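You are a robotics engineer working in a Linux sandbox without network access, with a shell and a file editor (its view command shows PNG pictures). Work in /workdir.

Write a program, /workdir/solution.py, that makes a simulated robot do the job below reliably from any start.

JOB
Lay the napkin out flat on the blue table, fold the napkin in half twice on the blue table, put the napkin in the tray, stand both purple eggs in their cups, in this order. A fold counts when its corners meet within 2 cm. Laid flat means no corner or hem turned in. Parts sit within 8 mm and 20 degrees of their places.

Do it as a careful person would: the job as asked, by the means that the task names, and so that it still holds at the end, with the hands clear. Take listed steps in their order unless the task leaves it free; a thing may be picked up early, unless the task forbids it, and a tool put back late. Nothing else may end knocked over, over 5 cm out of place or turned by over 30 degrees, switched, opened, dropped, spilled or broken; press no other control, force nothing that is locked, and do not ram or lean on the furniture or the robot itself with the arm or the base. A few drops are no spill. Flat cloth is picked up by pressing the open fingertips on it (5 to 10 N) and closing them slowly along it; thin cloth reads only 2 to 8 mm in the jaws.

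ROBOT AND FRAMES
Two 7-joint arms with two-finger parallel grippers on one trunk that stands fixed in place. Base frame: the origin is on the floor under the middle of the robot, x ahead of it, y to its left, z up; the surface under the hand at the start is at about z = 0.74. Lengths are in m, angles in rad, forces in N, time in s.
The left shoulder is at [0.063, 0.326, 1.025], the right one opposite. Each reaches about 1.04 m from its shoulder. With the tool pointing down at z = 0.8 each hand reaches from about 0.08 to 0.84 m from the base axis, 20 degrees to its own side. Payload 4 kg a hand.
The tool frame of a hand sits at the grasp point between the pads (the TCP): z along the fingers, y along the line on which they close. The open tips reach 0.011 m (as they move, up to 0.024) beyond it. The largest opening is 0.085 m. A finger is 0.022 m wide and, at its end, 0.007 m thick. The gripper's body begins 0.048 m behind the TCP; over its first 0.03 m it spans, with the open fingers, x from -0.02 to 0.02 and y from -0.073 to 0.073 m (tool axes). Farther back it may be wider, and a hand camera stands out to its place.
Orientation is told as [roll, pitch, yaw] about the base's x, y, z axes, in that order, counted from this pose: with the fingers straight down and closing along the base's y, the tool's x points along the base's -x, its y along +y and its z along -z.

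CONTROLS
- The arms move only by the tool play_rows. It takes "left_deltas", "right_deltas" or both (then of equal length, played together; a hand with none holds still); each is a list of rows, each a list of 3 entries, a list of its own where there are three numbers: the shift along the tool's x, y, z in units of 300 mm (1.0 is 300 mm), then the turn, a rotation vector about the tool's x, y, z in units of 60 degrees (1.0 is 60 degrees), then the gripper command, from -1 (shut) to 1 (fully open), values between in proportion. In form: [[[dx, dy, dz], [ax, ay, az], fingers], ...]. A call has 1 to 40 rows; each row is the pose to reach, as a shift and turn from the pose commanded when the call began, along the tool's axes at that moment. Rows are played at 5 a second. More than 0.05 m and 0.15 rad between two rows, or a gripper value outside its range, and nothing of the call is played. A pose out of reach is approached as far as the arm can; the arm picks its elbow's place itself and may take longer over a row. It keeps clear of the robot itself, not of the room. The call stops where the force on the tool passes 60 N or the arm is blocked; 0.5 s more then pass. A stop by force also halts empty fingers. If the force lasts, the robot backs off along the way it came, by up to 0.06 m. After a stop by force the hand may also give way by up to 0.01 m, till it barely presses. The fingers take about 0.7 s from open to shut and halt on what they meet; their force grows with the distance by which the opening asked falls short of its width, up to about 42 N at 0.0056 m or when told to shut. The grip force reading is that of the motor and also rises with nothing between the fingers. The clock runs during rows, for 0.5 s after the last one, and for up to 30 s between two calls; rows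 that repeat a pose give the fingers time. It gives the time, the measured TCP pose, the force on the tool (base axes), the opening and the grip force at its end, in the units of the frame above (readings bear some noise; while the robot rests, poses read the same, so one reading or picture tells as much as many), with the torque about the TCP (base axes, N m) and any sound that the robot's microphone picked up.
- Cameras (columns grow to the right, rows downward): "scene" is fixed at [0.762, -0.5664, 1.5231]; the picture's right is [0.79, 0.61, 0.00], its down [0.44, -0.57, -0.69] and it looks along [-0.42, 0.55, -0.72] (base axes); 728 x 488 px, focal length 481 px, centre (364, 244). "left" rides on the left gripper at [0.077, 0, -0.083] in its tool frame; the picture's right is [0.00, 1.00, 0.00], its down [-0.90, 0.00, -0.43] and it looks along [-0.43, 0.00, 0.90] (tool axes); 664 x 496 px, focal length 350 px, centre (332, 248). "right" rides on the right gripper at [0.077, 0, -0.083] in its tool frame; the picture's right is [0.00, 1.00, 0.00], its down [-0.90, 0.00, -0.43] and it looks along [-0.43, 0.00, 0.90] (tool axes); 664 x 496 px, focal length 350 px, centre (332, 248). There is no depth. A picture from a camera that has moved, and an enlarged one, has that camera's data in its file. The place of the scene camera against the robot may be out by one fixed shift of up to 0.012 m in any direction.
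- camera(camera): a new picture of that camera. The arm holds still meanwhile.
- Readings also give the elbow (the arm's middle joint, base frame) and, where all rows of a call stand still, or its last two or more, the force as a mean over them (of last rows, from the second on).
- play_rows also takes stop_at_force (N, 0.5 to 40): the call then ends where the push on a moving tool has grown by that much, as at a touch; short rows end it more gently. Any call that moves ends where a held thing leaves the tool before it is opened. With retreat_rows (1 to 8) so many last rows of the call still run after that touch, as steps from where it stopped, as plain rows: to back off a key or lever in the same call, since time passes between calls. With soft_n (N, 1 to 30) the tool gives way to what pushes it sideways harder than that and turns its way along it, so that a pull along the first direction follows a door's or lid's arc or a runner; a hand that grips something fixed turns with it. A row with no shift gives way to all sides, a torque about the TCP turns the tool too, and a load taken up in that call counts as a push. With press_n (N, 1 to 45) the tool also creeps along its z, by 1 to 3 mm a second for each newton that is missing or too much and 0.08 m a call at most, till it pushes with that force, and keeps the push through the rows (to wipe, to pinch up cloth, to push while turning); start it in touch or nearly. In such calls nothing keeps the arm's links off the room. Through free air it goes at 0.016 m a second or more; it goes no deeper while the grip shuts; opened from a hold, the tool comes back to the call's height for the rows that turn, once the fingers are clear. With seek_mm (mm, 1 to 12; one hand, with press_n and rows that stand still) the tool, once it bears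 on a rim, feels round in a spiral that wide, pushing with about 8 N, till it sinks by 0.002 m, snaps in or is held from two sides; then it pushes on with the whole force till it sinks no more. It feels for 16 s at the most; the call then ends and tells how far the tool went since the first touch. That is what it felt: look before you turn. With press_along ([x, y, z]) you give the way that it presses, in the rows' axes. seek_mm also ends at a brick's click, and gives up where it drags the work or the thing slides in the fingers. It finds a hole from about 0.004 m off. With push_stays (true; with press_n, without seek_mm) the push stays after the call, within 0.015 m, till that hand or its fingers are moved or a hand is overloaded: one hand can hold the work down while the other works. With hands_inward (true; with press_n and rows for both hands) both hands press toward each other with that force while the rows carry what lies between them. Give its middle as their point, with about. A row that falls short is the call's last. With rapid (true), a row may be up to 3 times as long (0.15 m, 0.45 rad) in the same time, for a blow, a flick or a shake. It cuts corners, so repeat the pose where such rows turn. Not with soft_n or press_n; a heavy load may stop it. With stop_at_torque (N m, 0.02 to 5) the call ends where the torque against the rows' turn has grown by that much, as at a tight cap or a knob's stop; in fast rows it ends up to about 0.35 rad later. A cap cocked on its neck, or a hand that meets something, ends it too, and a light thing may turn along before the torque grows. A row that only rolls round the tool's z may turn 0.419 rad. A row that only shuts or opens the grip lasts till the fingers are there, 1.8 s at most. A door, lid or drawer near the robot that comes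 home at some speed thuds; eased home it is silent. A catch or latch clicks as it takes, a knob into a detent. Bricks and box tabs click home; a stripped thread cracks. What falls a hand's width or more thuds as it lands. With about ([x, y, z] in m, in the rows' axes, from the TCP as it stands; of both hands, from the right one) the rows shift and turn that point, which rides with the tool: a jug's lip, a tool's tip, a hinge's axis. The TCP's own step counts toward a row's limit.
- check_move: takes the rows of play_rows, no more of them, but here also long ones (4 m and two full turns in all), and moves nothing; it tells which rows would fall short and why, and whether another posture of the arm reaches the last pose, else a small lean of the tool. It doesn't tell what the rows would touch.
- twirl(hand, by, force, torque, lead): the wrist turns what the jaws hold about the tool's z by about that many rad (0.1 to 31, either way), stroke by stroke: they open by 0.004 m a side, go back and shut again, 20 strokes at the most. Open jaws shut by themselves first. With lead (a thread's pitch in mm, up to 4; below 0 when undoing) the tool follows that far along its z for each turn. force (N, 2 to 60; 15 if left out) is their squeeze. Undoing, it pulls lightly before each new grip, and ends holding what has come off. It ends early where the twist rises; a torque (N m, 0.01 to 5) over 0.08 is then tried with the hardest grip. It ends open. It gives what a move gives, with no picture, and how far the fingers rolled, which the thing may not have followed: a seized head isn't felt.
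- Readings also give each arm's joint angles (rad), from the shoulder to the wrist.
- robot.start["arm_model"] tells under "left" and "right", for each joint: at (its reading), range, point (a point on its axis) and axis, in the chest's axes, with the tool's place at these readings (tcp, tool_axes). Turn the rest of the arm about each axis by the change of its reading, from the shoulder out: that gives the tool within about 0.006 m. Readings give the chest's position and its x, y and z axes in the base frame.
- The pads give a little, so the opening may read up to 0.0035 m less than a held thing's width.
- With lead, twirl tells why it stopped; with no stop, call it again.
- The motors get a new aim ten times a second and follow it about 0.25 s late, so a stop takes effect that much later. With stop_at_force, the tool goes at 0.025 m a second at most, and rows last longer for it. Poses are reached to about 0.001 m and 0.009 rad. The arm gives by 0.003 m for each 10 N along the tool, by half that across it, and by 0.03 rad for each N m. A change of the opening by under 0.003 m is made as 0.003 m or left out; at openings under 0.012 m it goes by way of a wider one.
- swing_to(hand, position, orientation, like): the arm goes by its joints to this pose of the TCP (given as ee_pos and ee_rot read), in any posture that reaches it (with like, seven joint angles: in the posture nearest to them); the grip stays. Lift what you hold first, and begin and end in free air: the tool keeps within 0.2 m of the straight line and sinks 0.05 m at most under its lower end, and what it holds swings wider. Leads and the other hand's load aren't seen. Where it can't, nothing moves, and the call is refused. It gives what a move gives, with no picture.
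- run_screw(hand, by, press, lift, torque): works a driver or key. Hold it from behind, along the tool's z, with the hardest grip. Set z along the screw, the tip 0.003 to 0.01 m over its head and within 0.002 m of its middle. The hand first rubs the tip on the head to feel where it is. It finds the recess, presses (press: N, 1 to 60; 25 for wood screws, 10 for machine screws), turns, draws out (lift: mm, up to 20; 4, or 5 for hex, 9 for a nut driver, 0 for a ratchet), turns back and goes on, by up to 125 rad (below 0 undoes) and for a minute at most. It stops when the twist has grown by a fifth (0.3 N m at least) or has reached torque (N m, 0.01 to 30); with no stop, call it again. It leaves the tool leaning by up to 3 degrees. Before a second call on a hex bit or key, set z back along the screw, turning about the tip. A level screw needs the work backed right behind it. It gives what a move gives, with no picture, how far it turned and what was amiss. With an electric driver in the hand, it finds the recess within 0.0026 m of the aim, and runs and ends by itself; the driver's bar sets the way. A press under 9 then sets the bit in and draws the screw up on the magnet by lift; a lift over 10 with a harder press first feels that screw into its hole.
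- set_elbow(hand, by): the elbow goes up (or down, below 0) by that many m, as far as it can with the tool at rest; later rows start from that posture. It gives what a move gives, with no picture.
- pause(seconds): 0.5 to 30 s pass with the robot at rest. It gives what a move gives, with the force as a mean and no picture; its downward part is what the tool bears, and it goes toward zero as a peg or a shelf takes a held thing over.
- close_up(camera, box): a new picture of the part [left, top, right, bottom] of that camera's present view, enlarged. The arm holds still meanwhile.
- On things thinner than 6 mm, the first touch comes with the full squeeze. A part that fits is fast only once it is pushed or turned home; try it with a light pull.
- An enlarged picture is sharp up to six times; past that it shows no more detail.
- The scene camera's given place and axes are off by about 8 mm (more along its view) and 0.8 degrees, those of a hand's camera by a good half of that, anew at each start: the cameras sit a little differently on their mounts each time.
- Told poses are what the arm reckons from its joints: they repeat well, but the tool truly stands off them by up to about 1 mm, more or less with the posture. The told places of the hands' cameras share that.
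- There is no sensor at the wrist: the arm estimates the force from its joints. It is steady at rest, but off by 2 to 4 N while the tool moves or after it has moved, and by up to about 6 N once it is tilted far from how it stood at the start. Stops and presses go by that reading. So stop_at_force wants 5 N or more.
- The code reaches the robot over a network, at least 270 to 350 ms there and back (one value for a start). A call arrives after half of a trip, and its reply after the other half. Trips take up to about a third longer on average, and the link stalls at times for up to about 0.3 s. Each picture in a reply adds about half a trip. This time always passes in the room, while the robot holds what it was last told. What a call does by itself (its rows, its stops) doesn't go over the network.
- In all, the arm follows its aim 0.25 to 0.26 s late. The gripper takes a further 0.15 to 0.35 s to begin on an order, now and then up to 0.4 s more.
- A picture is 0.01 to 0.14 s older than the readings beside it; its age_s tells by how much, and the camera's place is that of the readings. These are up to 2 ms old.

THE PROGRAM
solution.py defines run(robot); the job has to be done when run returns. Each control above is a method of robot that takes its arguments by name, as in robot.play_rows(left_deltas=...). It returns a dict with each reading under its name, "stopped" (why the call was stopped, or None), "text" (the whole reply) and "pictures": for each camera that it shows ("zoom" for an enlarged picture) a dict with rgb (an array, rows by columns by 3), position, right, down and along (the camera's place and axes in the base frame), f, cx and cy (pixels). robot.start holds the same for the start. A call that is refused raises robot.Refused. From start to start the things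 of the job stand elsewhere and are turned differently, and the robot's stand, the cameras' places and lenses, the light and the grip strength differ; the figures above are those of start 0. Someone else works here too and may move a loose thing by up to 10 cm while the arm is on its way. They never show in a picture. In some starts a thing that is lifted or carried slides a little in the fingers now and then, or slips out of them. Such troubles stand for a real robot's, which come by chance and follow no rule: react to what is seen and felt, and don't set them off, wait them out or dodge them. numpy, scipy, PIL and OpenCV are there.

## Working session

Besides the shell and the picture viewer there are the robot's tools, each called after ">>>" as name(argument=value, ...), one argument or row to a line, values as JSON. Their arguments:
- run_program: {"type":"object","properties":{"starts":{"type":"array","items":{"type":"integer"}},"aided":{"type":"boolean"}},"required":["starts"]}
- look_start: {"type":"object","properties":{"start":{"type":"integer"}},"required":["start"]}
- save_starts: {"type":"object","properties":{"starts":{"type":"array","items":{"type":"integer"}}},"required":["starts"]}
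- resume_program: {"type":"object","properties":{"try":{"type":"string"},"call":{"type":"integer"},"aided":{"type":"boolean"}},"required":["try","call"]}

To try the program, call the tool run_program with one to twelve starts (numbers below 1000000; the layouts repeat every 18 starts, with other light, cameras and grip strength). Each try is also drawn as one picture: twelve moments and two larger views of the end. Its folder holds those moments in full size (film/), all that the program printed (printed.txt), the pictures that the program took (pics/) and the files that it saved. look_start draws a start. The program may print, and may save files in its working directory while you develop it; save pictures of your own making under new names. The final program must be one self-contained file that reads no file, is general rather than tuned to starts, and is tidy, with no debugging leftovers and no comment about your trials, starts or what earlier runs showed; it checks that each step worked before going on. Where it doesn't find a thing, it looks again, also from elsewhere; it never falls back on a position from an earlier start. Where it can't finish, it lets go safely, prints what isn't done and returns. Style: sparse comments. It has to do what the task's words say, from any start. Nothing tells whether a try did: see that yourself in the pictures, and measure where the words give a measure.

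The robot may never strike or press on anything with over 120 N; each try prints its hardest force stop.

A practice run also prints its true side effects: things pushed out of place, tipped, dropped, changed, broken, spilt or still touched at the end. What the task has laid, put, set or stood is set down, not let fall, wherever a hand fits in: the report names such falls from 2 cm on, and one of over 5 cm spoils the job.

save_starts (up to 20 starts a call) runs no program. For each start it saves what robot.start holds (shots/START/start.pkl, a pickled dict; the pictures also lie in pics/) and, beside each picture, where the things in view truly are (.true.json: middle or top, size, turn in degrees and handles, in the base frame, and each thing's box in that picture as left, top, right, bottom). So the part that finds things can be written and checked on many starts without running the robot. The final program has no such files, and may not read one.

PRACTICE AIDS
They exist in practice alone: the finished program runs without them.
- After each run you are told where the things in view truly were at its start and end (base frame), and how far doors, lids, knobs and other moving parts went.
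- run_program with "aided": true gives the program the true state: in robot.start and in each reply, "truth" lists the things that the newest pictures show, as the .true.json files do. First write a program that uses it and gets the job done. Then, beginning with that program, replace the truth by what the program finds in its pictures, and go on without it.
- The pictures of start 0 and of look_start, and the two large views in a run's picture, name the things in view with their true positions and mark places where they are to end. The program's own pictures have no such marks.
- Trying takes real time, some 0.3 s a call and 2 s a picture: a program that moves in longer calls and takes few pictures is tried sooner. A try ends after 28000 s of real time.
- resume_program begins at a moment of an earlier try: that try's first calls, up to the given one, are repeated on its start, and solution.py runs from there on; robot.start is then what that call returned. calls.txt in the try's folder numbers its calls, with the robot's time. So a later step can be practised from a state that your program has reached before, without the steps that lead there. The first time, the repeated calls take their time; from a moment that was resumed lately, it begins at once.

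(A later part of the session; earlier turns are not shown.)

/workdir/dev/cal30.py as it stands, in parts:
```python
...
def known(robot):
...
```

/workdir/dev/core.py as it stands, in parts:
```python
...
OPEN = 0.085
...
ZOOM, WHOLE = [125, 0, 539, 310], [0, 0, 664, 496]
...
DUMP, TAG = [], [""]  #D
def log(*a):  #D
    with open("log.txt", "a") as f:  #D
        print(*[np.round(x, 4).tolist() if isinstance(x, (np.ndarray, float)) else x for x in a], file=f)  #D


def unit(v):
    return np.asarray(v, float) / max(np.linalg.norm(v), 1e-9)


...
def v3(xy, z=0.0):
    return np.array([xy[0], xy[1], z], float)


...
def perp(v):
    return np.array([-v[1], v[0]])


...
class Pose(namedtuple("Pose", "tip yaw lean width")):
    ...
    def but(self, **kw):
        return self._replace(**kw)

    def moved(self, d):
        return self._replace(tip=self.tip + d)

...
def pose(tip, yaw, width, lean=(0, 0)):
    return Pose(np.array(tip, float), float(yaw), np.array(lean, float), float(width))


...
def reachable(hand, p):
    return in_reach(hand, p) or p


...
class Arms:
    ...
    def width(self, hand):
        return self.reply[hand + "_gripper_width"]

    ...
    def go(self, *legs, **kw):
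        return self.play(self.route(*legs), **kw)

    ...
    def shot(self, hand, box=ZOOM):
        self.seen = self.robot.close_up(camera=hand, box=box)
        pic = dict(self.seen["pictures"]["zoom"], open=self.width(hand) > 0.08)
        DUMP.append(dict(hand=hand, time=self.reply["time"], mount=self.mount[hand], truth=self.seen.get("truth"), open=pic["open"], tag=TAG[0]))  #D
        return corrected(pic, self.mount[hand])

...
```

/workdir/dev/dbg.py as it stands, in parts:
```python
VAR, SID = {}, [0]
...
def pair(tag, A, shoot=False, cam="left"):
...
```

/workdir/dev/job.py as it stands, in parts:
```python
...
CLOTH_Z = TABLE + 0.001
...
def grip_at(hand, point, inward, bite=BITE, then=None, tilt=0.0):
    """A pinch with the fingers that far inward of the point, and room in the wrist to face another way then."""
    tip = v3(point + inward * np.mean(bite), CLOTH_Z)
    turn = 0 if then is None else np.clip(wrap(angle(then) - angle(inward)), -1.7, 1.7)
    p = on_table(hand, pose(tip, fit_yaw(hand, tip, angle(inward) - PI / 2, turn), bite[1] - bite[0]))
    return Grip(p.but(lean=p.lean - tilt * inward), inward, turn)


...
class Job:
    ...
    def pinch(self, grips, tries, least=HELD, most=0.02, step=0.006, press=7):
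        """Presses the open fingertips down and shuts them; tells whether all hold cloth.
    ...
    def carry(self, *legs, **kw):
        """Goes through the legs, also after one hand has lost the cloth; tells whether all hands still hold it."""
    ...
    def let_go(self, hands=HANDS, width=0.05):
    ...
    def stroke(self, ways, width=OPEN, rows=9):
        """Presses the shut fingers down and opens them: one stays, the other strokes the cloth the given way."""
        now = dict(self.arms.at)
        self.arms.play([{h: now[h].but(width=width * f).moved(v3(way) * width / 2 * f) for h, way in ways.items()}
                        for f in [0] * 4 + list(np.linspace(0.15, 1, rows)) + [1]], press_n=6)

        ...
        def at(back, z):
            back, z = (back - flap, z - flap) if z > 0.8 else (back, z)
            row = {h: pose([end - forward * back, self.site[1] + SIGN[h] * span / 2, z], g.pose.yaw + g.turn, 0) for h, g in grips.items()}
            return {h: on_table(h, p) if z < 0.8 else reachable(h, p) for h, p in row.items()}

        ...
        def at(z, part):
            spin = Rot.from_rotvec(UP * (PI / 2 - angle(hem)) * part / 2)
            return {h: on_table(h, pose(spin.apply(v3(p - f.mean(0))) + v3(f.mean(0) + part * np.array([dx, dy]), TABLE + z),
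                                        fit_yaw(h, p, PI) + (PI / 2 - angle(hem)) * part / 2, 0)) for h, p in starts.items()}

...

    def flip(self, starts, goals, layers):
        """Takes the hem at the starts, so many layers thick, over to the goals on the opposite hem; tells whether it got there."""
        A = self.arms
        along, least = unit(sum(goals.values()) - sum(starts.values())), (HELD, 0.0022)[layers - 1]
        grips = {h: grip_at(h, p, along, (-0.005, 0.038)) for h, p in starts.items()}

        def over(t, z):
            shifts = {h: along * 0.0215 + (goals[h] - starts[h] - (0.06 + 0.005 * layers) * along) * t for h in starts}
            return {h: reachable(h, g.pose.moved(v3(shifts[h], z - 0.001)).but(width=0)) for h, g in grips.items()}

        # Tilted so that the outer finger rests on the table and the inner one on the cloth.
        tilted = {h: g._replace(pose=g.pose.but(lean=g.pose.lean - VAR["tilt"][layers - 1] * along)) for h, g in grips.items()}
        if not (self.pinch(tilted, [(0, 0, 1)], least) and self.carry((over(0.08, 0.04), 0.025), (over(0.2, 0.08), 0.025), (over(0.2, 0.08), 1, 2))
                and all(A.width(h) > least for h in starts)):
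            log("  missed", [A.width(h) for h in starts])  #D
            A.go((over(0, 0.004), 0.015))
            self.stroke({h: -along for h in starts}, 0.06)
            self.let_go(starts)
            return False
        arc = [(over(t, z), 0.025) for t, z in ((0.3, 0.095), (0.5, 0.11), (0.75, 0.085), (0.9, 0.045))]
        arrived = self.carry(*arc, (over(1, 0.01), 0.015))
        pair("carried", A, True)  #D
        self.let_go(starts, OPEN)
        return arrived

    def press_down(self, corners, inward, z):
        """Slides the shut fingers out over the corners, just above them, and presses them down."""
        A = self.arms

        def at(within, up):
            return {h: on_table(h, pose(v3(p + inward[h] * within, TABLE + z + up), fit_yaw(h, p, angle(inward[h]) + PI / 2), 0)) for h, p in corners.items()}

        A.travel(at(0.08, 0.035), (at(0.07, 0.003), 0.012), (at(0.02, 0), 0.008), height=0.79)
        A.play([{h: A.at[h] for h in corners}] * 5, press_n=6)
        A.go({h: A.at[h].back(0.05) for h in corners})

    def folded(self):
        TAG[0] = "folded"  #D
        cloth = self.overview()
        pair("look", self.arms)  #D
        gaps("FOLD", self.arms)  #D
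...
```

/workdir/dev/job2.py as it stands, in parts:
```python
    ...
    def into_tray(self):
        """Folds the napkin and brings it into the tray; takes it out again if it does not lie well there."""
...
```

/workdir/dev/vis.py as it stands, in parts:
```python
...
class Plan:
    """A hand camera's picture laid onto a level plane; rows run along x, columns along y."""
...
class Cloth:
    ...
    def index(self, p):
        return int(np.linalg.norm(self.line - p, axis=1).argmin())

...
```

```bash
cd /workdir/dev; cat vis.py; cat dbg.py; cat m9.py m6.py; cat build.sh
```

```text
def project(pic, pts):
    d = np.asarray(pts, float) - pic["position"]
    w = np.maximum(d @ pic["along"], 1e-6)
    return np.stack([d @ pic["right"] / w * pic["f"] + pic["cx"] - 0.5,
                     d @ pic["down"] / w * pic["f"] + pic["cy"] - 0.5], -1)


def onto(pic, uv, z):
    u, v = (np.asarray(uv, float) + 0.5 - [pic["cx"], pic["cy"]]).T / pic["f"]
    ray = np.multiply.outer(u, pic["right"]) + np.multiply.outer(v, pic["down"]) + pic["along"]
    return pic["position"][:2] + ray[..., :2] * (z - pic["position"][2]) / ray[..., 2:]


def corrected(pic, mount):
    told = np.stack([pic["right"], pic["down"], pic["along"]], 1)
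    right, down, along = (told @ Rot.from_rotvec(mount[:3]).as_matrix()).T
    return dict(pic, position=pic["position"] + told @ mount[3:], right=right, down=down, along=along)


class Plan:
    """A hand camera's picture laid onto a level plane; rows run along x, columns along y."""

    def __init__(self, pic, lo, hi, z, res=0.001):
        self.lo, self.res = np.array(lo, float), res
        self.grid = np.stack(np.meshgrid(np.arange(lo[0], hi[0], res), np.arange(lo[1], hi[1], res), indexing="ij"), -1)
        u, v = project(pic, np.insert(self.grid, 2, z, -1)).astype(np.float32).transpose(2, 0, 1)
        self.rgb = cv2.remap(pic["rgb"], u, v, cv2.INTER_LINEAR).astype(np.float32)
        rows, cols = pic["rgb"].shape[:2]
        fingers = np.interp(abs(u - pic["cx"]) / pic["f"], *FINGERS) if pic.get("open", True) else 0.05
        self.seen = (u > 0) & (v > 0) & (u < cols - 1) & (v < rows - 1) & ((v - pic["cy"]) / pic["f"] < fingers)
        r, _, b = cv2.GaussianBlur(self.rgb, (0, 0), 0.7).transpose(2, 0, 1)
        self.warm = (r - b) / (r + b + 8)

    def xy(self, rc):
        return self.lo + np.asarray(rc, float) * self.res

    def at(self, img, xy):
        return ndimage.map_coordinates(img, np.moveaxis((xy - self.lo) / self.res, -1, 0), np.float32, order=1)

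    def disc(self, across):
        n = int(across / self.res) | 1
        return cv2.getStructuringElement(cv2.MORPH_ELLIPSE, (n, n))

    def opened(self, mask, across):
        return cv2.morphologyEx(mask.astype(np.uint8), cv2.MORPH_OPEN, self.disc(across)) > 0

    def blobs(self, mask, least):
        n, labels, stats, _ = cv2.connectedComponentsWithStats(mask.astype(np.uint8))
        return [labels == i for i in sorted(range(1, n), key=lambda i: -stats[i, 4]) if stats[i, 4] * self.res ** 2 > least]


def find_tray(pic):
    """Middle of the tray and the direction of its long side."""
    plan = Plan(pic, (0.1, -0.6), (0.9, 0.3), RIM, 0.002)
    wood = plan.seen & (plan.warm > 0.15) & (plan.rgb[..., 0] > 0.95 * plan.rgb[..., 1])
    pieces = plan.blobs(plan.opened(wood, 0.03), 0.001)
    for n in range(1, len(pieces) + 1):
        box = cv2.boxPoints(cv2.minAreaRect(plan.grid[np.any(pieces[:n], 0)].astype(np.float32))).astype(float)
        short, long = sorted((box[1] - box[0], box[2] - box[1]), key=np.linalg.norm)
        if dist([np.linalg.norm(long), np.linalg.norm(short)], TRAY) < 0.02:
            return box.mean(0), unit(long) * np.sign(long[0])
    return None


def find_rims(pic, near, within):
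    """Middles of what look like cups' rims, the plainest first."""
    plan = Plan(pic, near - within - 0.07, near + within + 0.07, CUP_TOP)
    blue = np.log(cv2.GaussianBlur(plan.rgb[..., 2], (0, 0), 0.8) + 10)

    def ring(way, r):
        return np.roll(blue, tuple(np.rint(-way * r / plan.res).astype(int)), (0, 1))

    def exact(middle):
        radii = CUP_R + np.arange(-0.003, 0.003, 0.0001)
        ridge = sum(w * plan.at(blue, middle + WAYS[:, None] * (radii + d)[:, None]) for w, d in ((2, 0), (-1, 0.003), (-1, -0.003)))
        rim = middle + WAYS * radii[ridge.argmax(1), None]
        return optimize.least_squares(lambda c: np.linalg.norm(rim - c[:2], axis=1) - c[2], [*middle, CUP_R],
                                      loss="soft_l1", f_scale=0.0003).x[:2]

    score = sum(np.clip(ring(w, CUP_R) - np.maximum(ring(w, CUP_R - 0.004), ring(w, CUP_R + 0.004)), -0.05, 0.1) for w in WAYS) / 32
    score[cv2.erode(plan.seen.astype(np.uint8), plan.disc(0.056), borderValue=0) == 0] = 0
    peaks = np.argwhere((score == ndimage.maximum_filter(score, 15)) & (score > 0.015))
    return [exact(plan.xy(p)) for p in sorted(peaks, key=lambda p: -score[tuple(p)])[:6]]


def find_cups(pic, near, within, eggs=()):
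    """Middles of the two cups, the left one first; a cup may be hidden under one of the eggs."""
    places = find_rims(pic, near, within) + [egg[:2] for egg in eggs]
    pairs = (np.array([p, q]) for i, p in enumerate(places) for q in places[:i] if abs(dist(p, q) - CUP_GAP) < 0.006)
    return next((pair[np.argsort(-pair[:, 1])] for pair in pairs), None)


def calibrate(views):
    """Mount errors of the hand cameras from views (hand, picture, the cups in it); also the cups and the misfit."""
    pixels = [project(pic, np.insert(cups, 2, CUP_TOP, 1)) for _, pic, cups in views]

    def misfit(x):
        mount, cups = dict(zip(HANDS, x[:12].reshape(2, 6))), x[12:].reshape(2, 2)
        off = [onto(corrected(pic, mount[h]), uv, CUP_TOP) - cups for (h, pic, _), uv in zip(views, pixels)]
        return np.concatenate([np.ravel([(d.mean(0) / 0.001, (d[0] - d[1]) / 0.0004) for d in off]),
                               x[:12] / np.tile([0.015] * 3 + [0.008] * 3, 2)])

    fit = optimize.least_squares(misfit, np.r_[np.zeros(12), views[-1][2].ravel()], loss="soft_l1", x_scale=0.01)
    return dict(zip(HANDS, fit.x[:12].reshape(2, 6))), fit.x[12:].reshape(2, 2), abs(fit.fun[:-12]).max()


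def fit_line(pts):
    middle = pts.mean(0)
    _, s, axes = np.linalg.svd(pts - middle, full_matrices=False)
    return middle, axes[0], s[1] / math.sqrt(len(pts))


def begun_at(frame, way):
    """The anticlockwise corners, beginning at the side that faces that way."""
    return np.roll(frame, -min(range(4), key=lambda i: perp(unit(frame[i - 3] - frame[i])) @ way), 0)


def square_of(mm, a, b):
    return np.mgrid[-mm:mm + 1, -mm:mm + 1].reshape(2, -1).T @ np.array([a, b]) / 1000


KINDS = ((0, 0), (0, 1), (1, 0), (1, 1))
Corner = namedtuple("Corner", "p a b kind match")


class Cloth:
    """The napkin's outline in a plan, anticlockwise, a point to the millimetre."""

    def __init__(self, plan, mask, known):
        self.plan, self.mask = plan, mask
        self.area = mask.sum() * plan.res ** 2
        self.middle = plan.grid[mask].mean(0)
        line = max(cv2.findContours(mask.astype(np.uint8), cv2.RETR_EXTERNAL, cv2.CHAIN_APPROX_NONE)[0], key=len)
        line = ndimage.gaussian_filter1d(plan.xy(line[:, 0, ::-1]), 1.0, axis=0, mode="wrap")
        line = np.vstack([line, line[:1]])
        run = np.r_[0, np.cumsum(np.linalg.norm(np.diff(line, axis=0), axis=1))]
        line = np.stack([np.interp(np.arange(0, run[-1], 0.001), run, k) for k in line.T], -1)
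        self.line = line if cross(line, np.roll(line, -1, 0)).sum() > 0 else line[::-1]
        self.true = plan.at(cv2.erode(known.astype(np.uint8), plan.disc(0.008), borderValue=0), self.line) > 0.99
        self.whole = self.true.mean() > 0.995

    def index(self, p):
        return int(np.linalg.norm(self.line - p, axis=1).argmin())

    def gap(self, p):
        return dist(self.line[self.index(p)], p)

    def edge(self, p):
        """The place on the outline nearest to p, and the way inward from it."""
        part = self.line.take(self.index(p) + np.arange(-13, 14), axis=0, mode="wrap")
        return part.mean(0), perp(unit(part[-8:].mean(0) - part[:8].mean(0)))

    def weave(self, places, a, b, n, kinds=KINDS):
        """Where among the places n by n checks start best: how well, there, and which of the first two stripes are yellow."""
        g = (np.arange(3 * n) + 0.5) / 3
        v = self.plan.at(self.plan.warm, places[:, None, None] + CHECK * (g[:, None, None] * a + g[:, None] * b)).reshape(len(places), -1)
        v -= v.mean(1, keepdims=True)
        models = [np.array([0, 0.33, 1])[((g.astype(int) + i) % 2)[:, None] + (g.astype(int) + j) % 2].ravel() for i, j in kinds]
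        match = v @ np.array([unit(m - m.mean()) for m in models]).T / (np.linalg.norm(v, axis=1, keepdims=True) + 1e-9)
        i, k = np.unravel_index(match.argmax(), match.shape)
        return float(match[i, k]), places[i], kinds[k]

    def kind(self):
        """Whether the outermost stripes of the flat napkin are yellow, at its right and at its far hem."""
        f = self.facing(FAR)
        a, b = unit(f[1] - f[0]), unit(f[3] - f[0])
        return self.weave(f.mean(0) + square_of(5, a, b), a, b, 6)[2]

    def top_corner(self, centre, a, b, kind, least):
        """Follows the top layer's checks from the napkin's centre out to its corner of that kind; None if they break off."""
        p, kinds = centre + (2 * CHECK - 0.002) * (a + b), [kind, (1 - kind[0], 1 - kind[1])]
        self.chain = []  #D
        for k in range(8):
            match, p, _ = self.weave(p + CHECK * (a + b) + square_of(3 if k else 14, a, b), a, b, 2, [kinds[k % 2]])
            self.chain.append(match)  #D
            if match < least:
                return None
        return p + 2 * CHECK * (a + b)

    def points(self):
        """The outline's pointed places, the likeliest true corners first."""
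        c, n = self.line, len(self.line)
        a, b = np.roll(c, -14, 0) - c, np.roll(c, 14, 0) - c
        turn = np.arctan2(cross(a, b), (a * b).sum(1)) % (2 * PI)
        found = []
        for i in np.flatnonzero((turn == ndimage.minimum_filter1d(turn, 21, mode="wrap")) & (turn < 2.3)):
            sides = [(i + s * np.arange(3, 26)) % n for s in (1, -1)]
            (m, a, bend_a), (k, b, bend_b) = (fit_line(c[s]) for s in sides)
            a, b = a * np.sign(a @ (m - c[i])), b * np.sign(b @ (k - c[i]))
            if cross(a, b) > 0.5 and self.true[sides].all():
                p = m + a * cross(k - m, b) / cross(a, b)
                (small, _, kind), (large, _, same) = (max((self.weave(p[None], a * s, b * s, k) for s in (0.92, 1, 1.1)), key=lambda w: w[0]) for k in (2, 3))
                kind, same = sum(kind), sum(same)
                faults = 0.6 * max(abs(a @ b) - 0.2, 0) + 200 * max(bend_a, bend_b, 0.0006) - 0.12 + 60 * max(dist(p, c[i]) - 0.003, 0)
                found.append(Corner(p, a, b, kind, 0.7 * small + 0.3 * large * (kind == same) - faults))
        return sorted(found, key=lambda k: -k.match)

    def frame(self):
        """The four corners of the outline's straight sides, anticlockwise."""
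        box = cv2.boxPoints(cv2.minAreaRect(self.line.astype(np.float32))).astype(float)
        box = box if cross(box[1] - box[0], box[2] - box[1]) > 0 else box[::-1]
        sides = []
        for p, q in zip(box, np.roll(box, -1, 0)):
            along, depth = (self.line - p) @ unit(q - p), (self.line - p) @ perp(unit(q - p))
            part = self.line[(along > 0.03) & (along < dist(p, q) - 0.03) & (depth < 0.05)]
            part = part if len(part) > 20 else np.linspace(p, q)
            for _ in range(3):
                middle, way, _ = fit_line(part)
                part = part[(part - middle) @ perp(way) * np.sign(way @ (q - p)) < 0.005]
            sides.append((middle, way))
        return np.array([m + a * cross(k - m, b) / cross(a, b) for (m, a), (k, b) in zip(sides, sides[-1:] + sides)])

    def flat(self, share, side, blunt, dent):
        """Whether it shows that share of a square, with no shorter side, no blunter corner and no deeper dent."""
        if self.area < share * SIDE ** 2:
            return False
        frame = self.frame()
        sides = np.roll(frame, -1, 0) - frame
        within = np.min([(self.line - p) @ perp(unit(s)) for p, s in zip(frame, sides)], 0)
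        log("  square", float(self.area / SIDE ** 2), float(np.linalg.norm(sides, axis=1).min()), [round(1000 * self.gap(p)) for p in frame], float(within.max()))  #D
        return np.linalg.norm(sides, axis=1).min() > side and max(map(self.gap, frame)) < blunt and within.max() < dent

    def facing(self, way):
        return begun_at(self.frame(), way)

    def folds(self, crease):
        """How often it is folded in half, roughly, with the first crease facing that way; 0 if not so."""
        if not 0.2 < self.area / SIDE ** 2 < 0.56:
            return 0
        f = self.facing(crease)
        sides = np.linalg.norm(np.roll(f, -1, 0) - f, axis=1)
        count = 1 if sides[0] > 0.26 else 2
        return count * int(abs(sides * (count / 2, 1, count / 2, 1) - SIDE / 2).max() < 0.03 and perp(unit(f[0] - f[1])) @ crease > 0.9)

    def faults(self, crease, kind, slack=0.0):
        """For each open corner of the folded napkin that does not meet, by its side, how far its top layer is off; None if turned in."""
        f, (i, j) = self.facing(crease), kind
        sides, middle = np.linalg.norm(np.roll(f, -1, 0) - f, axis=1), (f[0] + f[1]) / 2
        across, found = unit(f[2] + f[3] - 2 * middle), {}
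        if sides[0] > 0.26:
            quarters = {"left": (middle, f[1], f[2], (1 - i, j), sides[1]), "right": (middle, f[0], f[3], (i, j), sides[3])}
        else:
            quarters = {"left": (f[0], f[1], f[2], (i, 1 - j), sides)}
        for h, (centre, end, corner, stripes, sizes) in quarters.items():
            top = self.top_corner(centre, unit(end - centre), across, stripes, 0.88 - 30 * slack)
            log("  corner", h, np.rint(sizes * 1000), round(1000 * self.gap(corner)), round(min(self.chain), 2), top is not None and np.rint(1000 * (top - corner)))  #D
            if top is None or dist(top, corner) > 0.0135 + slack or self.gap(corner) > 0.011 + slack or abs(sizes - 0.1795).max() > 0.0085 + 2 * slack:
                found[h] = None if top is None else top - corner
        return found


def find_cloth(plan, known, near=None):
    """The checked cloth among the warm-coloured patches of the known part of the plan."""
    known = known & plan.seen
    if known.mean() < 0.1:
        return None
    table = np.percentile(plan.warm[known], 10)
    checks = abs(plan.warm - cv2.blur(plan.warm, plan.disc(0.03).shape)) > 0.08
    yellow = (plan.rgb[..., 1] > 1.4 * plan.rgb[..., 2]) & (plan.rgb[..., 0] > plan.rgb[..., 1])
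    blobs = plan.blobs(plan.opened(known & (plan.warm > table + 0.17), 0.003), 0.001)
    blobs = [b for b in blobs if checks[b].mean() > 0.2 and yellow[b].mean() > 0.08]
    if near is not None:
        blobs.sort(key=lambda b: np.linalg.norm(plan.grid[b] - near, axis=1).min())
    return Cloth(plan, ndimage.binary_fill_holes(blobs[0]), known) if blobs else None


def find_cloth_in_tray(pic, tray, way, hand=(0, 0)):
    """The napkin on the tray's floor, where its white and yellow checks differ from the wood, but for the part round the hand."""
    plan = Plan(pic, tray - 0.22, tray + 0.22, TRAY_FLOOR + 0.005)
    u, v = (plan.grid - tray) @ way, (plan.grid - tray) @ perp(way)
    floor = plan.seen & (abs(u) < TRAY[0] / 2 - 0.012) & (abs(v) < TRAY[1] / 2 - 0.012)
    yellow = plan.opened(floor & (plan.warm > np.median(plan.warm[floor]) + 0.15), 0.005)
    white = plan.opened(floor & (plan.warm < np.median(plan.warm[floor]) - 0.12), 0.005)
    white &= (u < 0.095) | (abs(v) > 0.07)
    checked = cv2.morphologyEx((yellow | white).astype(np.uint8), cv2.MORPH_CLOSE, np.ones((31, 31))) > 0
    blobs = plan.blobs(checked & (np.linalg.norm(plan.grid - hand, axis=2) > 0.06), 0.01)
    if not blobs:
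        return None
    hull = cv2.convexHull(cv2.findNonZero(blobs[0].astype(np.uint8)))
    return Cloth(plan, cv2.fillConvexPoly(np.zeros(floor.shape, np.uint8), hull, 1) > 0, floor)


Egg = namedtuple("Egg", "middle axis")


def find_eggs(pic, z=CUP_TOP):
    """For each egg its rough middle, taken to be that high, and its outline as the normals of planes that touch it."""
    r, g, b = cv2.GaussianBlur(pic["rgb"].astype(np.float32), (0, 0), 1.0).transpose(2, 0, 1)
    purple = cv2.morphologyEx((np.minimum(r, b) > 1.1 * g + 2).astype(np.uint8), cv2.MORPH_OPEN, np.ones((5, 5)))
    for line in cv2.findContours(purple, cv2.RETR_EXTERNAL, cv2.CHAIN_APPROX_NONE)[0]:
        extent = ((line[:, 0] + 0.5 - [pic["cx"], pic["cy"]]) @ WAYS.T).max(0) + 0.3
        normals = np.c_[WAYS, -extent / pic["f"]] @ np.array([pic["right"], pic["down"], pic["along"]])
        normals /= np.linalg.norm(normals, axis=1, keepdims=True)
        ray = np.linalg.lstsq(normals, np.full(len(WAYS), -0.023), rcond=None)[0]
        scale = (z - pic["position"][2]) / ray[2]
        if 0.7 < scale < 1.35:
            yield pic["position"] + ray * scale, normals[normals[:, 2] > -0.25]


def fit_egg(views, near):
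    """The egg, its axis toward the pointed end, that fits the views (camera's place, outline); None if none does."""
    if len(views) < 2:
        return None
    normals, offsets = np.vstack([n for _, n in views]), np.concatenate([n @ (eye - near) for eye, n in views])

    def misfit(x):
        u = normals @ unit(x[3:])
        bulge = np.sqrt(EGG_R ** 2 * (1 - u * u) + (EGG_L * u) ** 2) - EGG_POINT * u * (1 - u * u)
        return np.r_[normals @ x[:3] + 1000 * (bulge - offsets), np.linalg.norm(x[3:]) - 1]

    fits = [optimize.least_squares(misfit, [0, 0, 0, *axis], loss="soft_l1", f_scale=0.3)
            for axis in (UP, *map(v3, WAYS[::8]), *(unit(v3(way, 1)) for way in WAYS[4::8]))]
    best = min(fits, key=lambda fit: (fit.x[5] < -0.4, fit.cost))
    axis = unit(best.x[3:])
    log("  fit", len(views), near + best.x[:3] / 1000, axis, float(np.median(abs(best.fun))))  #D
    return Egg(near + best.x[:3] / 1000, axis) if np.median(abs(best.fun)) < 1 else None


VAR, SID = {}, [0]
RES = "0"


def report(tag, A, cloth, k=None):
    T = nap(A.seen)
    c = np.array(T["own_corners"]) if T else np.zeros((4, 3))
    out = []
    for q in (cloth.points() if cloth else []):
        j = int(np.argmin(np.linalg.norm(c[:, :2] - q.p, axis=1)))
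        if (q.match > 0.55 or dist(c[j, :2], q.p) < 0.008) and (k is None or dist(k.p, q.p) < 0.03):
            d = np.round((q.p - c[j, :2]) * 1000).astype(int)
            out.append(f"c{j}k{q.kind}:{q.match:.2f}({d[0]},{d[1]})")
    if tag == "close":
        return log("  close", *out)
    log(tag, A.reply["time"], T and T["lies_open"], "top", T and T["top_z"], [round(dist(c[i], c[i - 1]) * 1000) for i in range(4)], "z", np.round((c[:, 2] - TABLE) * 1000).astype(int),
        cloth and f"area {cloth.area / SIDE ** 2:.3f} {'' if cloth.whole else 'CUT'}", *out)


def run(robot):
    import traceback, pickle
    try:
        main(robot)
    except Exception:
        log("CRASH", traceback.format_exc())
    pickle.dump(DUMP, open("dump.pkl", "wb"))


def gaps(tag, A):
    T = nap(A.seen)
    if T:
        c = np.array(T["own_corners"])
        d = sorted(round(dist(p, q) * 1000) for p, q in itertools.combinations(c, 2))
        log(tag, A.reply["time"], "open", T["lies_open"], "gap", d[:2] if T["lies_open"] > 0.38 else d[-1])


REF = []


def corners(tag, A, shoot=False, cam="left"):
    if shoot:
        TAG[0] = tag
        A.shot(cam)
    T = nap(A.seen)
    if T:
        c = np.array(T["own_corners"])
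        q = np.stack([(c[:, :2] - REF[0]) @ REF[1], (c[:, :2] - REF[0]) @ REF[2], c[:, 2] - TABLE], 1)
        log("  @" + tag, str(np.round(q * 1000).astype(int).tolist()).replace(" ", ""), round(1000 * max(dist(p, q) for p in c for q in c)),
            round(1000 * max(dist(p[:2], q[:2]) for p in c for q in c)), [A.width(h) for h in HANDS if A.width(h) < 0.02])


def egg_truth(A):
    return [(t["centre"], t["yaw"], t["tilt"]) for t in A.seen.get("truth", []) if t["name"] == "purple egg"]


def hung(tag, A, along, origin=None, cam="left"):
    TAG[0] = tag
    A.shot(cam)
    T = nap(A.seen)
    if T:
        c = np.array(T["own_corners"])
        o = np.mean([A.at[h].tip[:2] for h in HANDS], 0) if origin is None else origin
        q = np.stack([(c[:, :2] - o) @ along, (c[:, :2] - o) @ perp(along), c[:, 2] - TABLE], 1)
        log("  @" + tag, str(np.round(q * 1000).astype(int).tolist()).replace(" ", ""), [A.width(h) for h in HANDS if A.width(h) < 0.02])


def placed(A, cloth, tray):
    T, tr = nap(A.seen), next((t for t in A.seen.get("truth", []) if "tray" in t["name"]), None)
    if cloth and T and tr:
        c = np.array((tr.get("centre") or tr.get("top") or tr["top_centre"])[:2])
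        C = np.array(T["own_corners"])
        log("TRAY", A.reply["time"], "gap", round(1000 * max(dist(p, q) for p in C for q in C)), "open", T["lies_open"], "true off", np.rint((np.array(T["centre"][:2]) - c) * 1000), "seen", np.rint((cloth.middle - tray) * 1000))


def resumed(robot):
    J = Job(robot); A = J.arms
    t = min(CAL, key=lambda t: abs(t - robot.start["time"]))
    log("resumed", robot.start["time"], t)
    l, r, J.cups, J.tray, J.tray_way = map(np.array, CAL[t])
    A.mount, J.edge = {"left": l, "right": r}, J.tray[0] - 0.195
    J.site = np.array([max(J.edge + 0.04, 0.31) + SIDE / 2, J.tray[1] + 0.38])
    return J, A


def stag(tag, A, inward, cam="right"):
    """corners relative to the lowest-index bottom layer, in layer order by the first look"""
    TAG[0] = tag
    A.shot(cam)
    T = nap(A.seen)
    if T:
        c = np.array(T["own_corners"])
        o = c[np.argmin(c[:, 2])] if not VAR.get("o") else c[VAR["o"][0]]
        VAR.setdefault("o", [int(np.argmin(c[:, 2]))])
        q = np.stack([(c - o)[:, :2] @ inward, (c - o)[:, :2] @ perp(inward), c[:, 2] - o[2]], 1)
        log("  @" + tag, str(np.round(q * 1000).astype(int).tolist()).replace(" ", ""), round(1000 * max(dist(p, q) for p in c for q in c)), [A.width(h) for h in HANDS if A.width(h) < 0.02])




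P = {}


def held_off(A, off):
    T, tr = nap(A.seen), next((t for t in A.seen.get("truth", []) if "tray" in t["name"]), None)
    if T and tr:
        c = np.array((tr.get("centre") or tr.get("top") or tr["top_centre"])[:2])
        C = np.array(T["own_corners"])
        log("  @held", "gap", round(1000 * max(dist(p, q) for p in C for q in C)), "true", np.rint((np.array(T["centre"][:2]) - c) * 1000), "seen", np.rint(-off * 1000), "yaw", T.get("yaw"))
    else:
        log("  @held seen", np.rint(-off * 1000))


MARK = {}


def mark(A, origin, along, pairs):
    T = nap(A.seen)
    MARK.clear()
    if T:
        c = np.array(T["own_corners"])
        a = (c[:, :2] - origin) @ along
        moving, fixed = [i for i in range(4) if a[i] < -0.17], [i for i in range(4) if a[i] >= -0.17]
        if pairs:
            moving.sort(key=lambda i: -c[i, 1]); fixed.sort(key=lambda i: -c[i, 1])
        else:
            moving.sort(key=lambda i: -c[i, 2]); fixed.sort(key=lambda i: c[i, 2]); fixed = fixed[:1] * 2 + fixed[1:]
        MARK.update(c=c, along=along, moving=moving, fixed=fixed)


def pair(tag, A, shoot=False, cam="left"):
    if shoot:
        TAG[0] = tag
        A.shot(cam)
    T = nap(A.seen)
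    if T and MARK:
        c, al = np.array(T["own_corners"]), MARK["along"]
        M = np.array([v3(al), v3(perp(al)), UP])
        f = lambda v: str(np.rint(M @ v * 1000).astype(int).tolist()).replace(" ", "")
        log("  @" + tag, *[f(c[i] - c[j]) for i, j in zip(MARK["moving"], MARK["fixed"])], "B", *[f(c[j] - MARK["c"][j]) for j in MARK["fixed"][-2:]], [A.width(h) for h in HANDS if A.width(h) < 0.02])


def main(robot):
    J, A, sid = known(robot)
    VAR.update(limit=520, accept=1, inset=(0.045, 0.055)[sid % 2], tilt=(0.035, 0.065), within=(0.055, 0.07, 0.045))
    J.into_tray()


def main(robot):
    J = Job(robot); A = J.arms
    J.survey()
    VAR.update(limit=620, accept=1)
    flatten = J.flatten

    def first():
        J.flatten = flatten
        square = flatten()
        VAR["redo"] = A.reply["time"] < 215
        return square

    J.flatten = first
    J.into_tray()
    if A.reply["time"] < 420:
        J.stand_eggs()
        log("DONE", A.reply["time"])
#!/bin/bash
cd /workdir/dev; cat core.py vis.py egg.py job.py job2.py ids.py times.py cal30.py dbg.py $1 > ../solution.py; python -m pyflakes ../solution.py 2>/dev/null; python -c "import ast;ast.parse(open('../solution.py').read())"
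python undef.py ../solution.py
```

```bash
cd /workdir/dev; sed -n '/# Folding/,$p' job_v68.py
```

```text
    # Folding

    def fold_once(self, square):
        """Lifts the napkin by its middle line, so that it hangs doubled, and lays it down aslant with the hems trailing."""
        A = self.arms
        left = max(range(4), key=lambda i: square[i][1] + square[i - 1][1])
        grips, half = {}, VAR["rows"] * CHECK + 0.001
        more = (2 - VAR["rows"]) * 0.012
        for h, i in (("left", left), ("right", left - 2)):
            hem, along = (square[i] + square[i - 1]) / 2, unit(square[i] - square[i - 1])
            grips[h] = grip_at(h, hem + 0.018 * perp(along) + (0.0015, 0), along, (-half, half), heading(angle(along) + SLANT))
        if not self.pinch(grips, [(w, w, 0) for w in (0, 0.001, 0.002)], most=0.0055, step=0.004, press=9):
            return self.let_go()
        held, trail = dict(A.at), heading(SLANT)
        VAR.get("film") and hung("pinched", A, np.array([1.0, 0]))  #D
        start, turn = np.mean([p.tip[:2] for p in held.values()], 0), PI / 2 + SLANT - angle(held["left"].tip - held["right"].tip)
        goal = self.site + (0.02, -0.02) - trail * (0.064 + more / 2)
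        # The left hand has to reach the far end upright for the second fold.
        goal[0] -= np.clip(dist(goal + (0.19, 0), SHOULDER["left"][:2]) - 0.675, 0, 0.022)
        over = goal + trail * 0.25

        def at(middle, z, part=1.0):
            spin = Rot.from_rotvec(UP * turn * part)
            return {h: reachable(h, pose(spin.apply(p.tip - v3(start, TABLE)) * (0.993, 0.993, 1) + v3(middle, TABLE + z), p.yaw + turn * part, 0))
                    for h, p in held.items()}

        swing = [(at(start + (over - start) * t, 0.189 + more, t), 0.025) for t in (0, 0.25, 0.5, 0.75, 1)]
        if self.carry((at(start, 0.03, 0), 0.01)) and self.carry(*swing, (at(over, 0.174 + more), 1, 2), (at(over, 0.174 + more), 1, 6)):
            VAR.get("film") and hung("hung", A, trail)  #D
            log("  hung", [A.width(h) for h in HANDS])  #D
            # A brisk start makes the hems land trailing rather than tucked under.
            A.play([at(goal + trail * d, z) for d, z in ((0.15, 0.146 + more), (0.07, 0.09 + more * 0.6), (0.035, 0.045), (0.02, 0.025), (0, 0.01))], rapid=True)
            if not A.reply["stopped"]:
                VAR.get("film") and hung("landed", A, trail)  #D
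                now = {h: A.at[h].but(width=0.03) for h in HANDS}
                A.play([now] * 4 + between(now, {h: p.moved(v3(-trail * 0.04)) for h, p in now.items()}, 0.015))
        self.let_go()

    def fold_twice(self, frame, within):
        """Turns the far end of the doubled napkin over onto its near end, the left hand that far within the open side."""
        A = self.arms
        ends, goals = {"left": frame[2], "right": frame[1]}, {"left": frame[3], "right": frame[0]}
        along = unit(goals["left"] - ends["left"])
        across = -perp(along)
        inset, lean = {"left": within, "right": -0.016}, {"left": 0.16, "right": -0.36}
        REF[:] = goals["left"], along, across  #D
        corners("start", A)  #D

        def at(h, p, z, width=0.0, tilt=0.0):
            tip = v3(p - across * inset[h], TABLE + z)
            q = grounded(reachable(h, pose(tip, fit_yaw(h, p, angle(across) + PI, 0, 2 * PI), width, across * lean[h])))
            return q.but(lean=q.lean - along * tilt)

        def over(t, z):
            return {h: at(h, ends[h] + along * 0.038 + (goals[h] - ends[h] + 0.0095 * across - 0.068 * along) * t, z) for h in HANDS}

        def both_layers():
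            log("  widths", [A.width(h) for h in HANDS])  #D
            return A.width("left") > 0.0022

        grips = {h: Grip(at(h, ends[h] + along * 0.0165, 0.001, 0.043, 0.05), along, 0) for h in HANDS}
        if not (self.pinch(grips, [(0, 0, 1)], {"left": 0.0022, "right": HELD})
                and self.carry((over(0.08, 0.04), 0.025), (over(0.2, 0.08), 0.025), (over(0.2, 0.08), 1, 2)) and both_layers()):
            A.go((over(0, 0.004), 0.015))
            self.stroke({h: -along for h in HANDS}, 0.06)
            return self.let_go()
        corners("lifted", A, True)  #D
        arc = [(over(t, z), 0.025) for t, z in ((0.3, 0.095), (0.5, 0.11), (0.75, 0.085), (0.9, 0.045))]
        if not self.carry(*arc, (over(1, 0.01), 0.015)):
            return self.let_go()
        corners("carried", A, True)  #D
        A.play([{h: A.at[h].but(width=OPEN) for h in HANDS}] * 3)
        corners("opened", A, True)  #D
        self.sweep({h: at(h, goals[h] - along * 0.06, 0.004) for h in HANDS}, along)
        corners("swept", A, True)  #D

        def on_corner(d, z):
            return {"left": at("left", goals["left"] - along * d + across * (within - d), z)}

        A.go({"right": self.rest("right")})
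        A.go(on_corner(0.05, 0.05), (on_corner(0.04, 0.018), 0.015), (on_corner(0.016, 0.012), 0.008))
        A.play([{"left": A.at["left"]}] * 6, press_n=6)
        A.go({"left": A.at["left"].back(0.06).but(width=OPEN)})
        corners("pressed", A, True)  #D

    def folded(self):
        """Looks how often the napkin is folded with its corners meeting; gives that, or None, and its frame from the first crease on."""
        TAG[0] = "folded"  #D
        cloth = self.overview()
        gaps("FOLD", self.arms)  #D
        return cloth.folds(-heading(SLANT)), cloth

    def open_up(self, cloth):
        """Hangs a napkin that is folded once from its top layer, and lays it down on its other face; tells whether it got hold."""
        frame = cloth.facing(-heading(SLANT))
        along = unit(frame[3] - frame[2])
        inward, holds, grips = perp(along), {}, {}
        for h, corner in zip(HANDS, frame[:1:-1]):
            point = corner - SIGN[h] * INSET * along
            places = point + np.mgrid[22:37, -22:-7].reshape(2, -1).T @ np.array([inward, along]) / 1000
            depth = (cloth.weave(places, inward, along, 2)[1] - point) @ inward
            holds[h] = Hold(point, inward, None, 0)
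            grips[h] = grip_at(h, point, inward, (depth - 0.001, depth + 2 * CHECK + 0.001), -outward(h, holds[h], 1))
        held = self.pinch(grips, [(0, 0, 0), (0.001, 0.001, 0), (0.001 - CHECK, 0.001 + CHECK, 0)], most=0.0028, step=0.004)
        if held:
            self.spread(holds, grips, SIDE - 2 * INSET - 0.005, 1, True, 0.021)
        self.let_go()
        return held

    def shake_out(self, cloth):
        """Hangs the napkin from the top layer near its open corner, and lays it down trailing."""
        A = self.arms
        corner = cloth.line[np.argmax(cloth.line @ heading(2.0))]
        inward = unit(cloth.middle - corner)
        grip = grip_at("left", corner + 0.048 * inward if cloth.true[cloth.index(corner)] else cloth.middle, inward, (-0.017, 0.017))
        grip = grip._replace(pose=grip.pose.moved((TRAY_FLOOR - TABLE) * UP))

        def at(t, z):
            return {"left": reachable("left", pose(v3(self.site + t * heading(0.85), z), grip.pose.yaw, 0))}

        A.travel({"right": self.rest("right")})
        if self.pinch({"left": grip}, [(w, w, 0) for w in (0, 0.005, 0.013)]):
            up = [({"left": reachable("left", A.at["left"].moved(z * UP))}, step) for z, step in ((0.06, 0.02), (0.44, 0.04))]
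            self.carry(*up, (at(-0.2, 1.2), 0.03), (at(-0.2, 1.2), 1, 4), (at(-0.1, 1.12), 0.03), (at(0.17, 0.78), 0.03), (at(0.2, 0.75), 0.015))
        self.let_go(["left"])

    def undo(self, cloth):
        if cloth.area < 0.6 * SIDE ** 2 and not (cloth.doubled(-heading(SLANT)) and self.open_up(cloth)):
            self.shake_out(cloth)

    def fold_napkin(self):
        """Gives the napkin once it lies folded twice; begins anew where a fold does not come out right."""
        while self.arms.reply["time"] < PATIENCE:
            square = self.flatten()
            if square is not None:
                self.fold_once(square)
            folds, cloth = self.folded()
            if VAR.pop("redo", 0):  #D
                folds = None  #D
            for within in (0.058, 0.04, 0.064):
                if folds == 1 and square is not None:
                    self.fold_twice(cloth.facing(-heading(SLANT)), within)
                    folds, cloth = self.folded()
            if folds == 2 and square is not None:
                return cloth
            log("REDO", self.arms.reply["time"])  #D
            self.undo(cloth)
        raise GiveUp("the napkin would not fold with its corners meeting")
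```

```bash
cd /workdir/dev; cp job.py job_v75.py; cp job_v72.py job.py; cat ids.py | cut -c1-200 | head -40; cat sm.sh fq.sh; cat strip_pics.py; python - <<'E'
import re
s=open('job.py').read()
a=s.index("    def flip(self"); b=s.index("    def press_down(")
new='''    def flip(self, starts, goals, layers):
        """Takes the hem at the starts, so many layers thick, over to the goals on the opposite hem; tells whether it got there."""
        A = self.arms
        along = unit(sum(goals.values()) - sum(starts.values()))
        grips = {h: grip_at(h, p, along, (-0.005, 0.038)) for h, p in starts.items()}

        def over(t, z):
            shifts = {h: along * 0.0215 + (goals[h] - starts[h] - (0.06 + 0.005 * layers) * along) * t for h in starts}
            lean = along * VAR["lean"] * (layers - 1) * max(t - 0.2, 0) / 0.8
            return {h: reachable(h, g.pose.moved(v3(shifts[h], z - 0.001)).but(width=0, lean=g.pose.lean + lean)) for h, g in grips.items()}

        def lifted():
            if layers == 1:
                return True
            TAG[0] = "lifted"  #D
            spot = starts["left"] + 0.02 * along + 0.02 * perp(along)
            plan = Plan(A.shot("left", WHOLE), spot - 0.04, spot + 0.04, CLOTH_Z)
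            pair("lifted", A)  #D
            log("  bare", float(plan.seen.mean()), np.percentile(plan.warm, (10, 50, 70, 90)))  #D
            return A.width("left") > 0.0022

        # Tilted so that the outer finger rests on the table and the inner one on the cloth.
        tilted = {h: g._replace(pose=g.pose.but(lean=g.pose.lean - VAR["tilt"][layers - 1] * along)) for h, g in grips.items()}
        if not (self.pinch(tilted, [(0, 0, 1)], press=VAR["press"][layers - 1]) and self.carry((over(0.08, 0.04), 0.025), (over(0.2, 0.08), 0.025), (over(0.2, 0.08), 1, 2))
                and lifted()):
            log("  missed", [A.width(h) for h in starts])  #D
            A.go((over(0, 0.004), 0.015))
            self.stroke({h: -along for h in starts}, 0.06)
            self.let_go(starts)
            return False
        arc = [(over(t, z), 0.025) for t, z in ((0.3, 0.095), (0.5, 0.11), (0.75, 0.085), (0.9, 0.045))]
        arrived = self.carry(*arc, (over(1, 0.01), 0.015))
        pair("carried", A, True)  #D
        if layers == 2 and VAR["lean"]:
            now = A.at["left"]
            out = {"left": now.but(width=0.03).moved(v3(0.012 * along, 0.008))}
            A.go((out, 1, 3), (out, 1, 2), ({"left": out["left"].moved(v3(0.05 * along, 0.015))}, 0.012))
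        self.let_go(starts, OPEN)
        return arrived

'''
s=s[:a]+new+s[b:]
open('job.py','w').write(s)
v=open('vis.py').read()
v=v.replace("stripes, 0.88 - 30 * slack)","stripes, 0.72 - 15 * slack)").replace("abs(sizes - 0.1795).max() > 0.0085 + 2 * slack","abs(sizes - 0.1775).max() > 0.0145 + slack")
open('vis.py','w').write(v)
E
cat > m10.py <<'E'


def main(robot):
    J, A, sid = known(robot)
    VAR.update(limit=330, accept=1, inset=0.045, tilt=((0.018, 0.03)[sid // 2 % 2], 0.03), press=(7, 10), within=(0.05, 0.06, 0.04), lean=(0, 0.5)[sid % 2])
    J.shake_out = J.open_up = lambda cloth: 1 / 0
    try:
        J.into_tray()
    except ZeroDivisionError:
        pass
E
./build.sh m10.py
```

```text
IDS = {0.4801: 0, 0.4424: 1, 0.5073: 2, 0.5342: 3, 0.4969: 4, 0.4972: 5, 0.4214: 6, 0.4389: 7, 0.5307: 8, 0.4503: 9, 0.4653: 10, 0.4111: 11, 0.504: 12, 0.476: 13, 0.4333: 14, 0.5033: 15, 0.448: 16, 0.
MOUNTS = {16: [[-0.0023, 0.0028, -0.0056, 0.0017, -0.0, 0.0003], [-0.0009, 0.0122, -0.0006, -0.0002, -0.0009, -0.004], [0.5248, -0.2465], [0.5248, -0.3147]], 9: [[-0.0007, 0.003, 0.0081, -0.0008, 0.00
TRAYS = [(.452,-.18),(.452,-.23),(.402,-.23),(.552,-.13),(.502,-.23),(.452,-.13),(.502,-.23),(.502,-.23),(.502,-.28),(.402,-.08),(.402,-.13),(.502,-.18),(.402,-.18),(.502,-.18),(.402,-.23),(.552,-.08)


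def quick(J, sid, swing=True):
    A = J.arms
    if sid not in MOUNTS:
        return J.survey()
    m = MOUNTS[sid]
    A.mount, J.cups = {"left": np.array(m[0]), "right": np.array(m[1])}, np.array(m[2:])
    J.tray, J.tray_way, J.edge = np.array(TRAYS[sid]), np.array([1.0, 0]), TRAYS[sid][0] - 0.195
    J.site = np.array([max(J.edge + 0.04, 0.31) + SIDE / 2, J.tray[1] + 0.38])
    if swing:
        A.swing("right", pose([0.45, -0.28, 1.02], PI, OPEN))
        A.swing("left", pose([0.45, 0.26, 1.02], PI, OPEN))
#!/bin/bash
# one-line story of each run
for r in "$@"; do echo "== $(basename $r) $(grep -E "^(CYCLE|FOLD|REDO|TRAY|DONE|  folds|  lost|.*GiveUp:|.*Error)" $r/log.txt | sed -E 's/^CYCLE (\S+).*/\1/; s/^FOLD ([0-9]+)\S* open (\S+) gap /| F@\1 \2 /; s/^  folds /v/; s/^TRAY ([0-9]+)\S* /| TRAY@\1 /; s/\.0\b//g; s/, /,/g; s/ +/ /g; s/true off/t/; s/open //; s/^REDO.*/| REDO/' | tr '\n' ' ')"; done
#!/bin/bash
for r in "$@"; do echo "== $(basename $r)"; awk '/^VARIANT/{s=1; printf "\n"; next} /^REDO/{print; s=0} /^CYCLE/{s=0; printf "%s ", $2} /^SLIDE/{printf "slide "} /!|Error|^TRAY|REJECT|DONE/{print; next} s{print}' $r/log.txt | grep -E "${F:-^w|^slide|@(carried|look)|FOLD|MEND|corner|missed|lost|!|Error|TRAY|REDO|REJECT|DONE}" | awk '!(p==$0){print} {p=$0}' | sed -E "s/ \[\]//; s/\('(l|r)[a-z]+', \[([^]]*)\], [0-9.]+, /(\1 \2 /g; s/\.0\b//g; s/'//g; s/, /,/g; s/  corner (l|r)[a-z]+/ \1/; s/ open / /" | awk '{ if ($0 ~ /^ [lr] |^FOLD|^MEND|^REDO/) printf " %s", $0; else printf "\n%s", $0 } END {print ""}' | cut -c1-250; done
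from dv import *
cols,w=int(sys.argv[1]),int(sys.argv[2]); T=[]
for r in sys.argv[4:]:
    for d in pics(r):
        tag=d['tag']
        if eval(sys.argv[3]):
            im=np.array(Image.open(d['file']).convert('RGB')); im=cv2.resize(im,(w,w*3//4),interpolation=cv2.INTER_AREA)
            cv2.putText(im,tag,(2,12),0,0.45,(255,0,0),1); T.append(im)
sheet(T,cols)
undefined: {}
```

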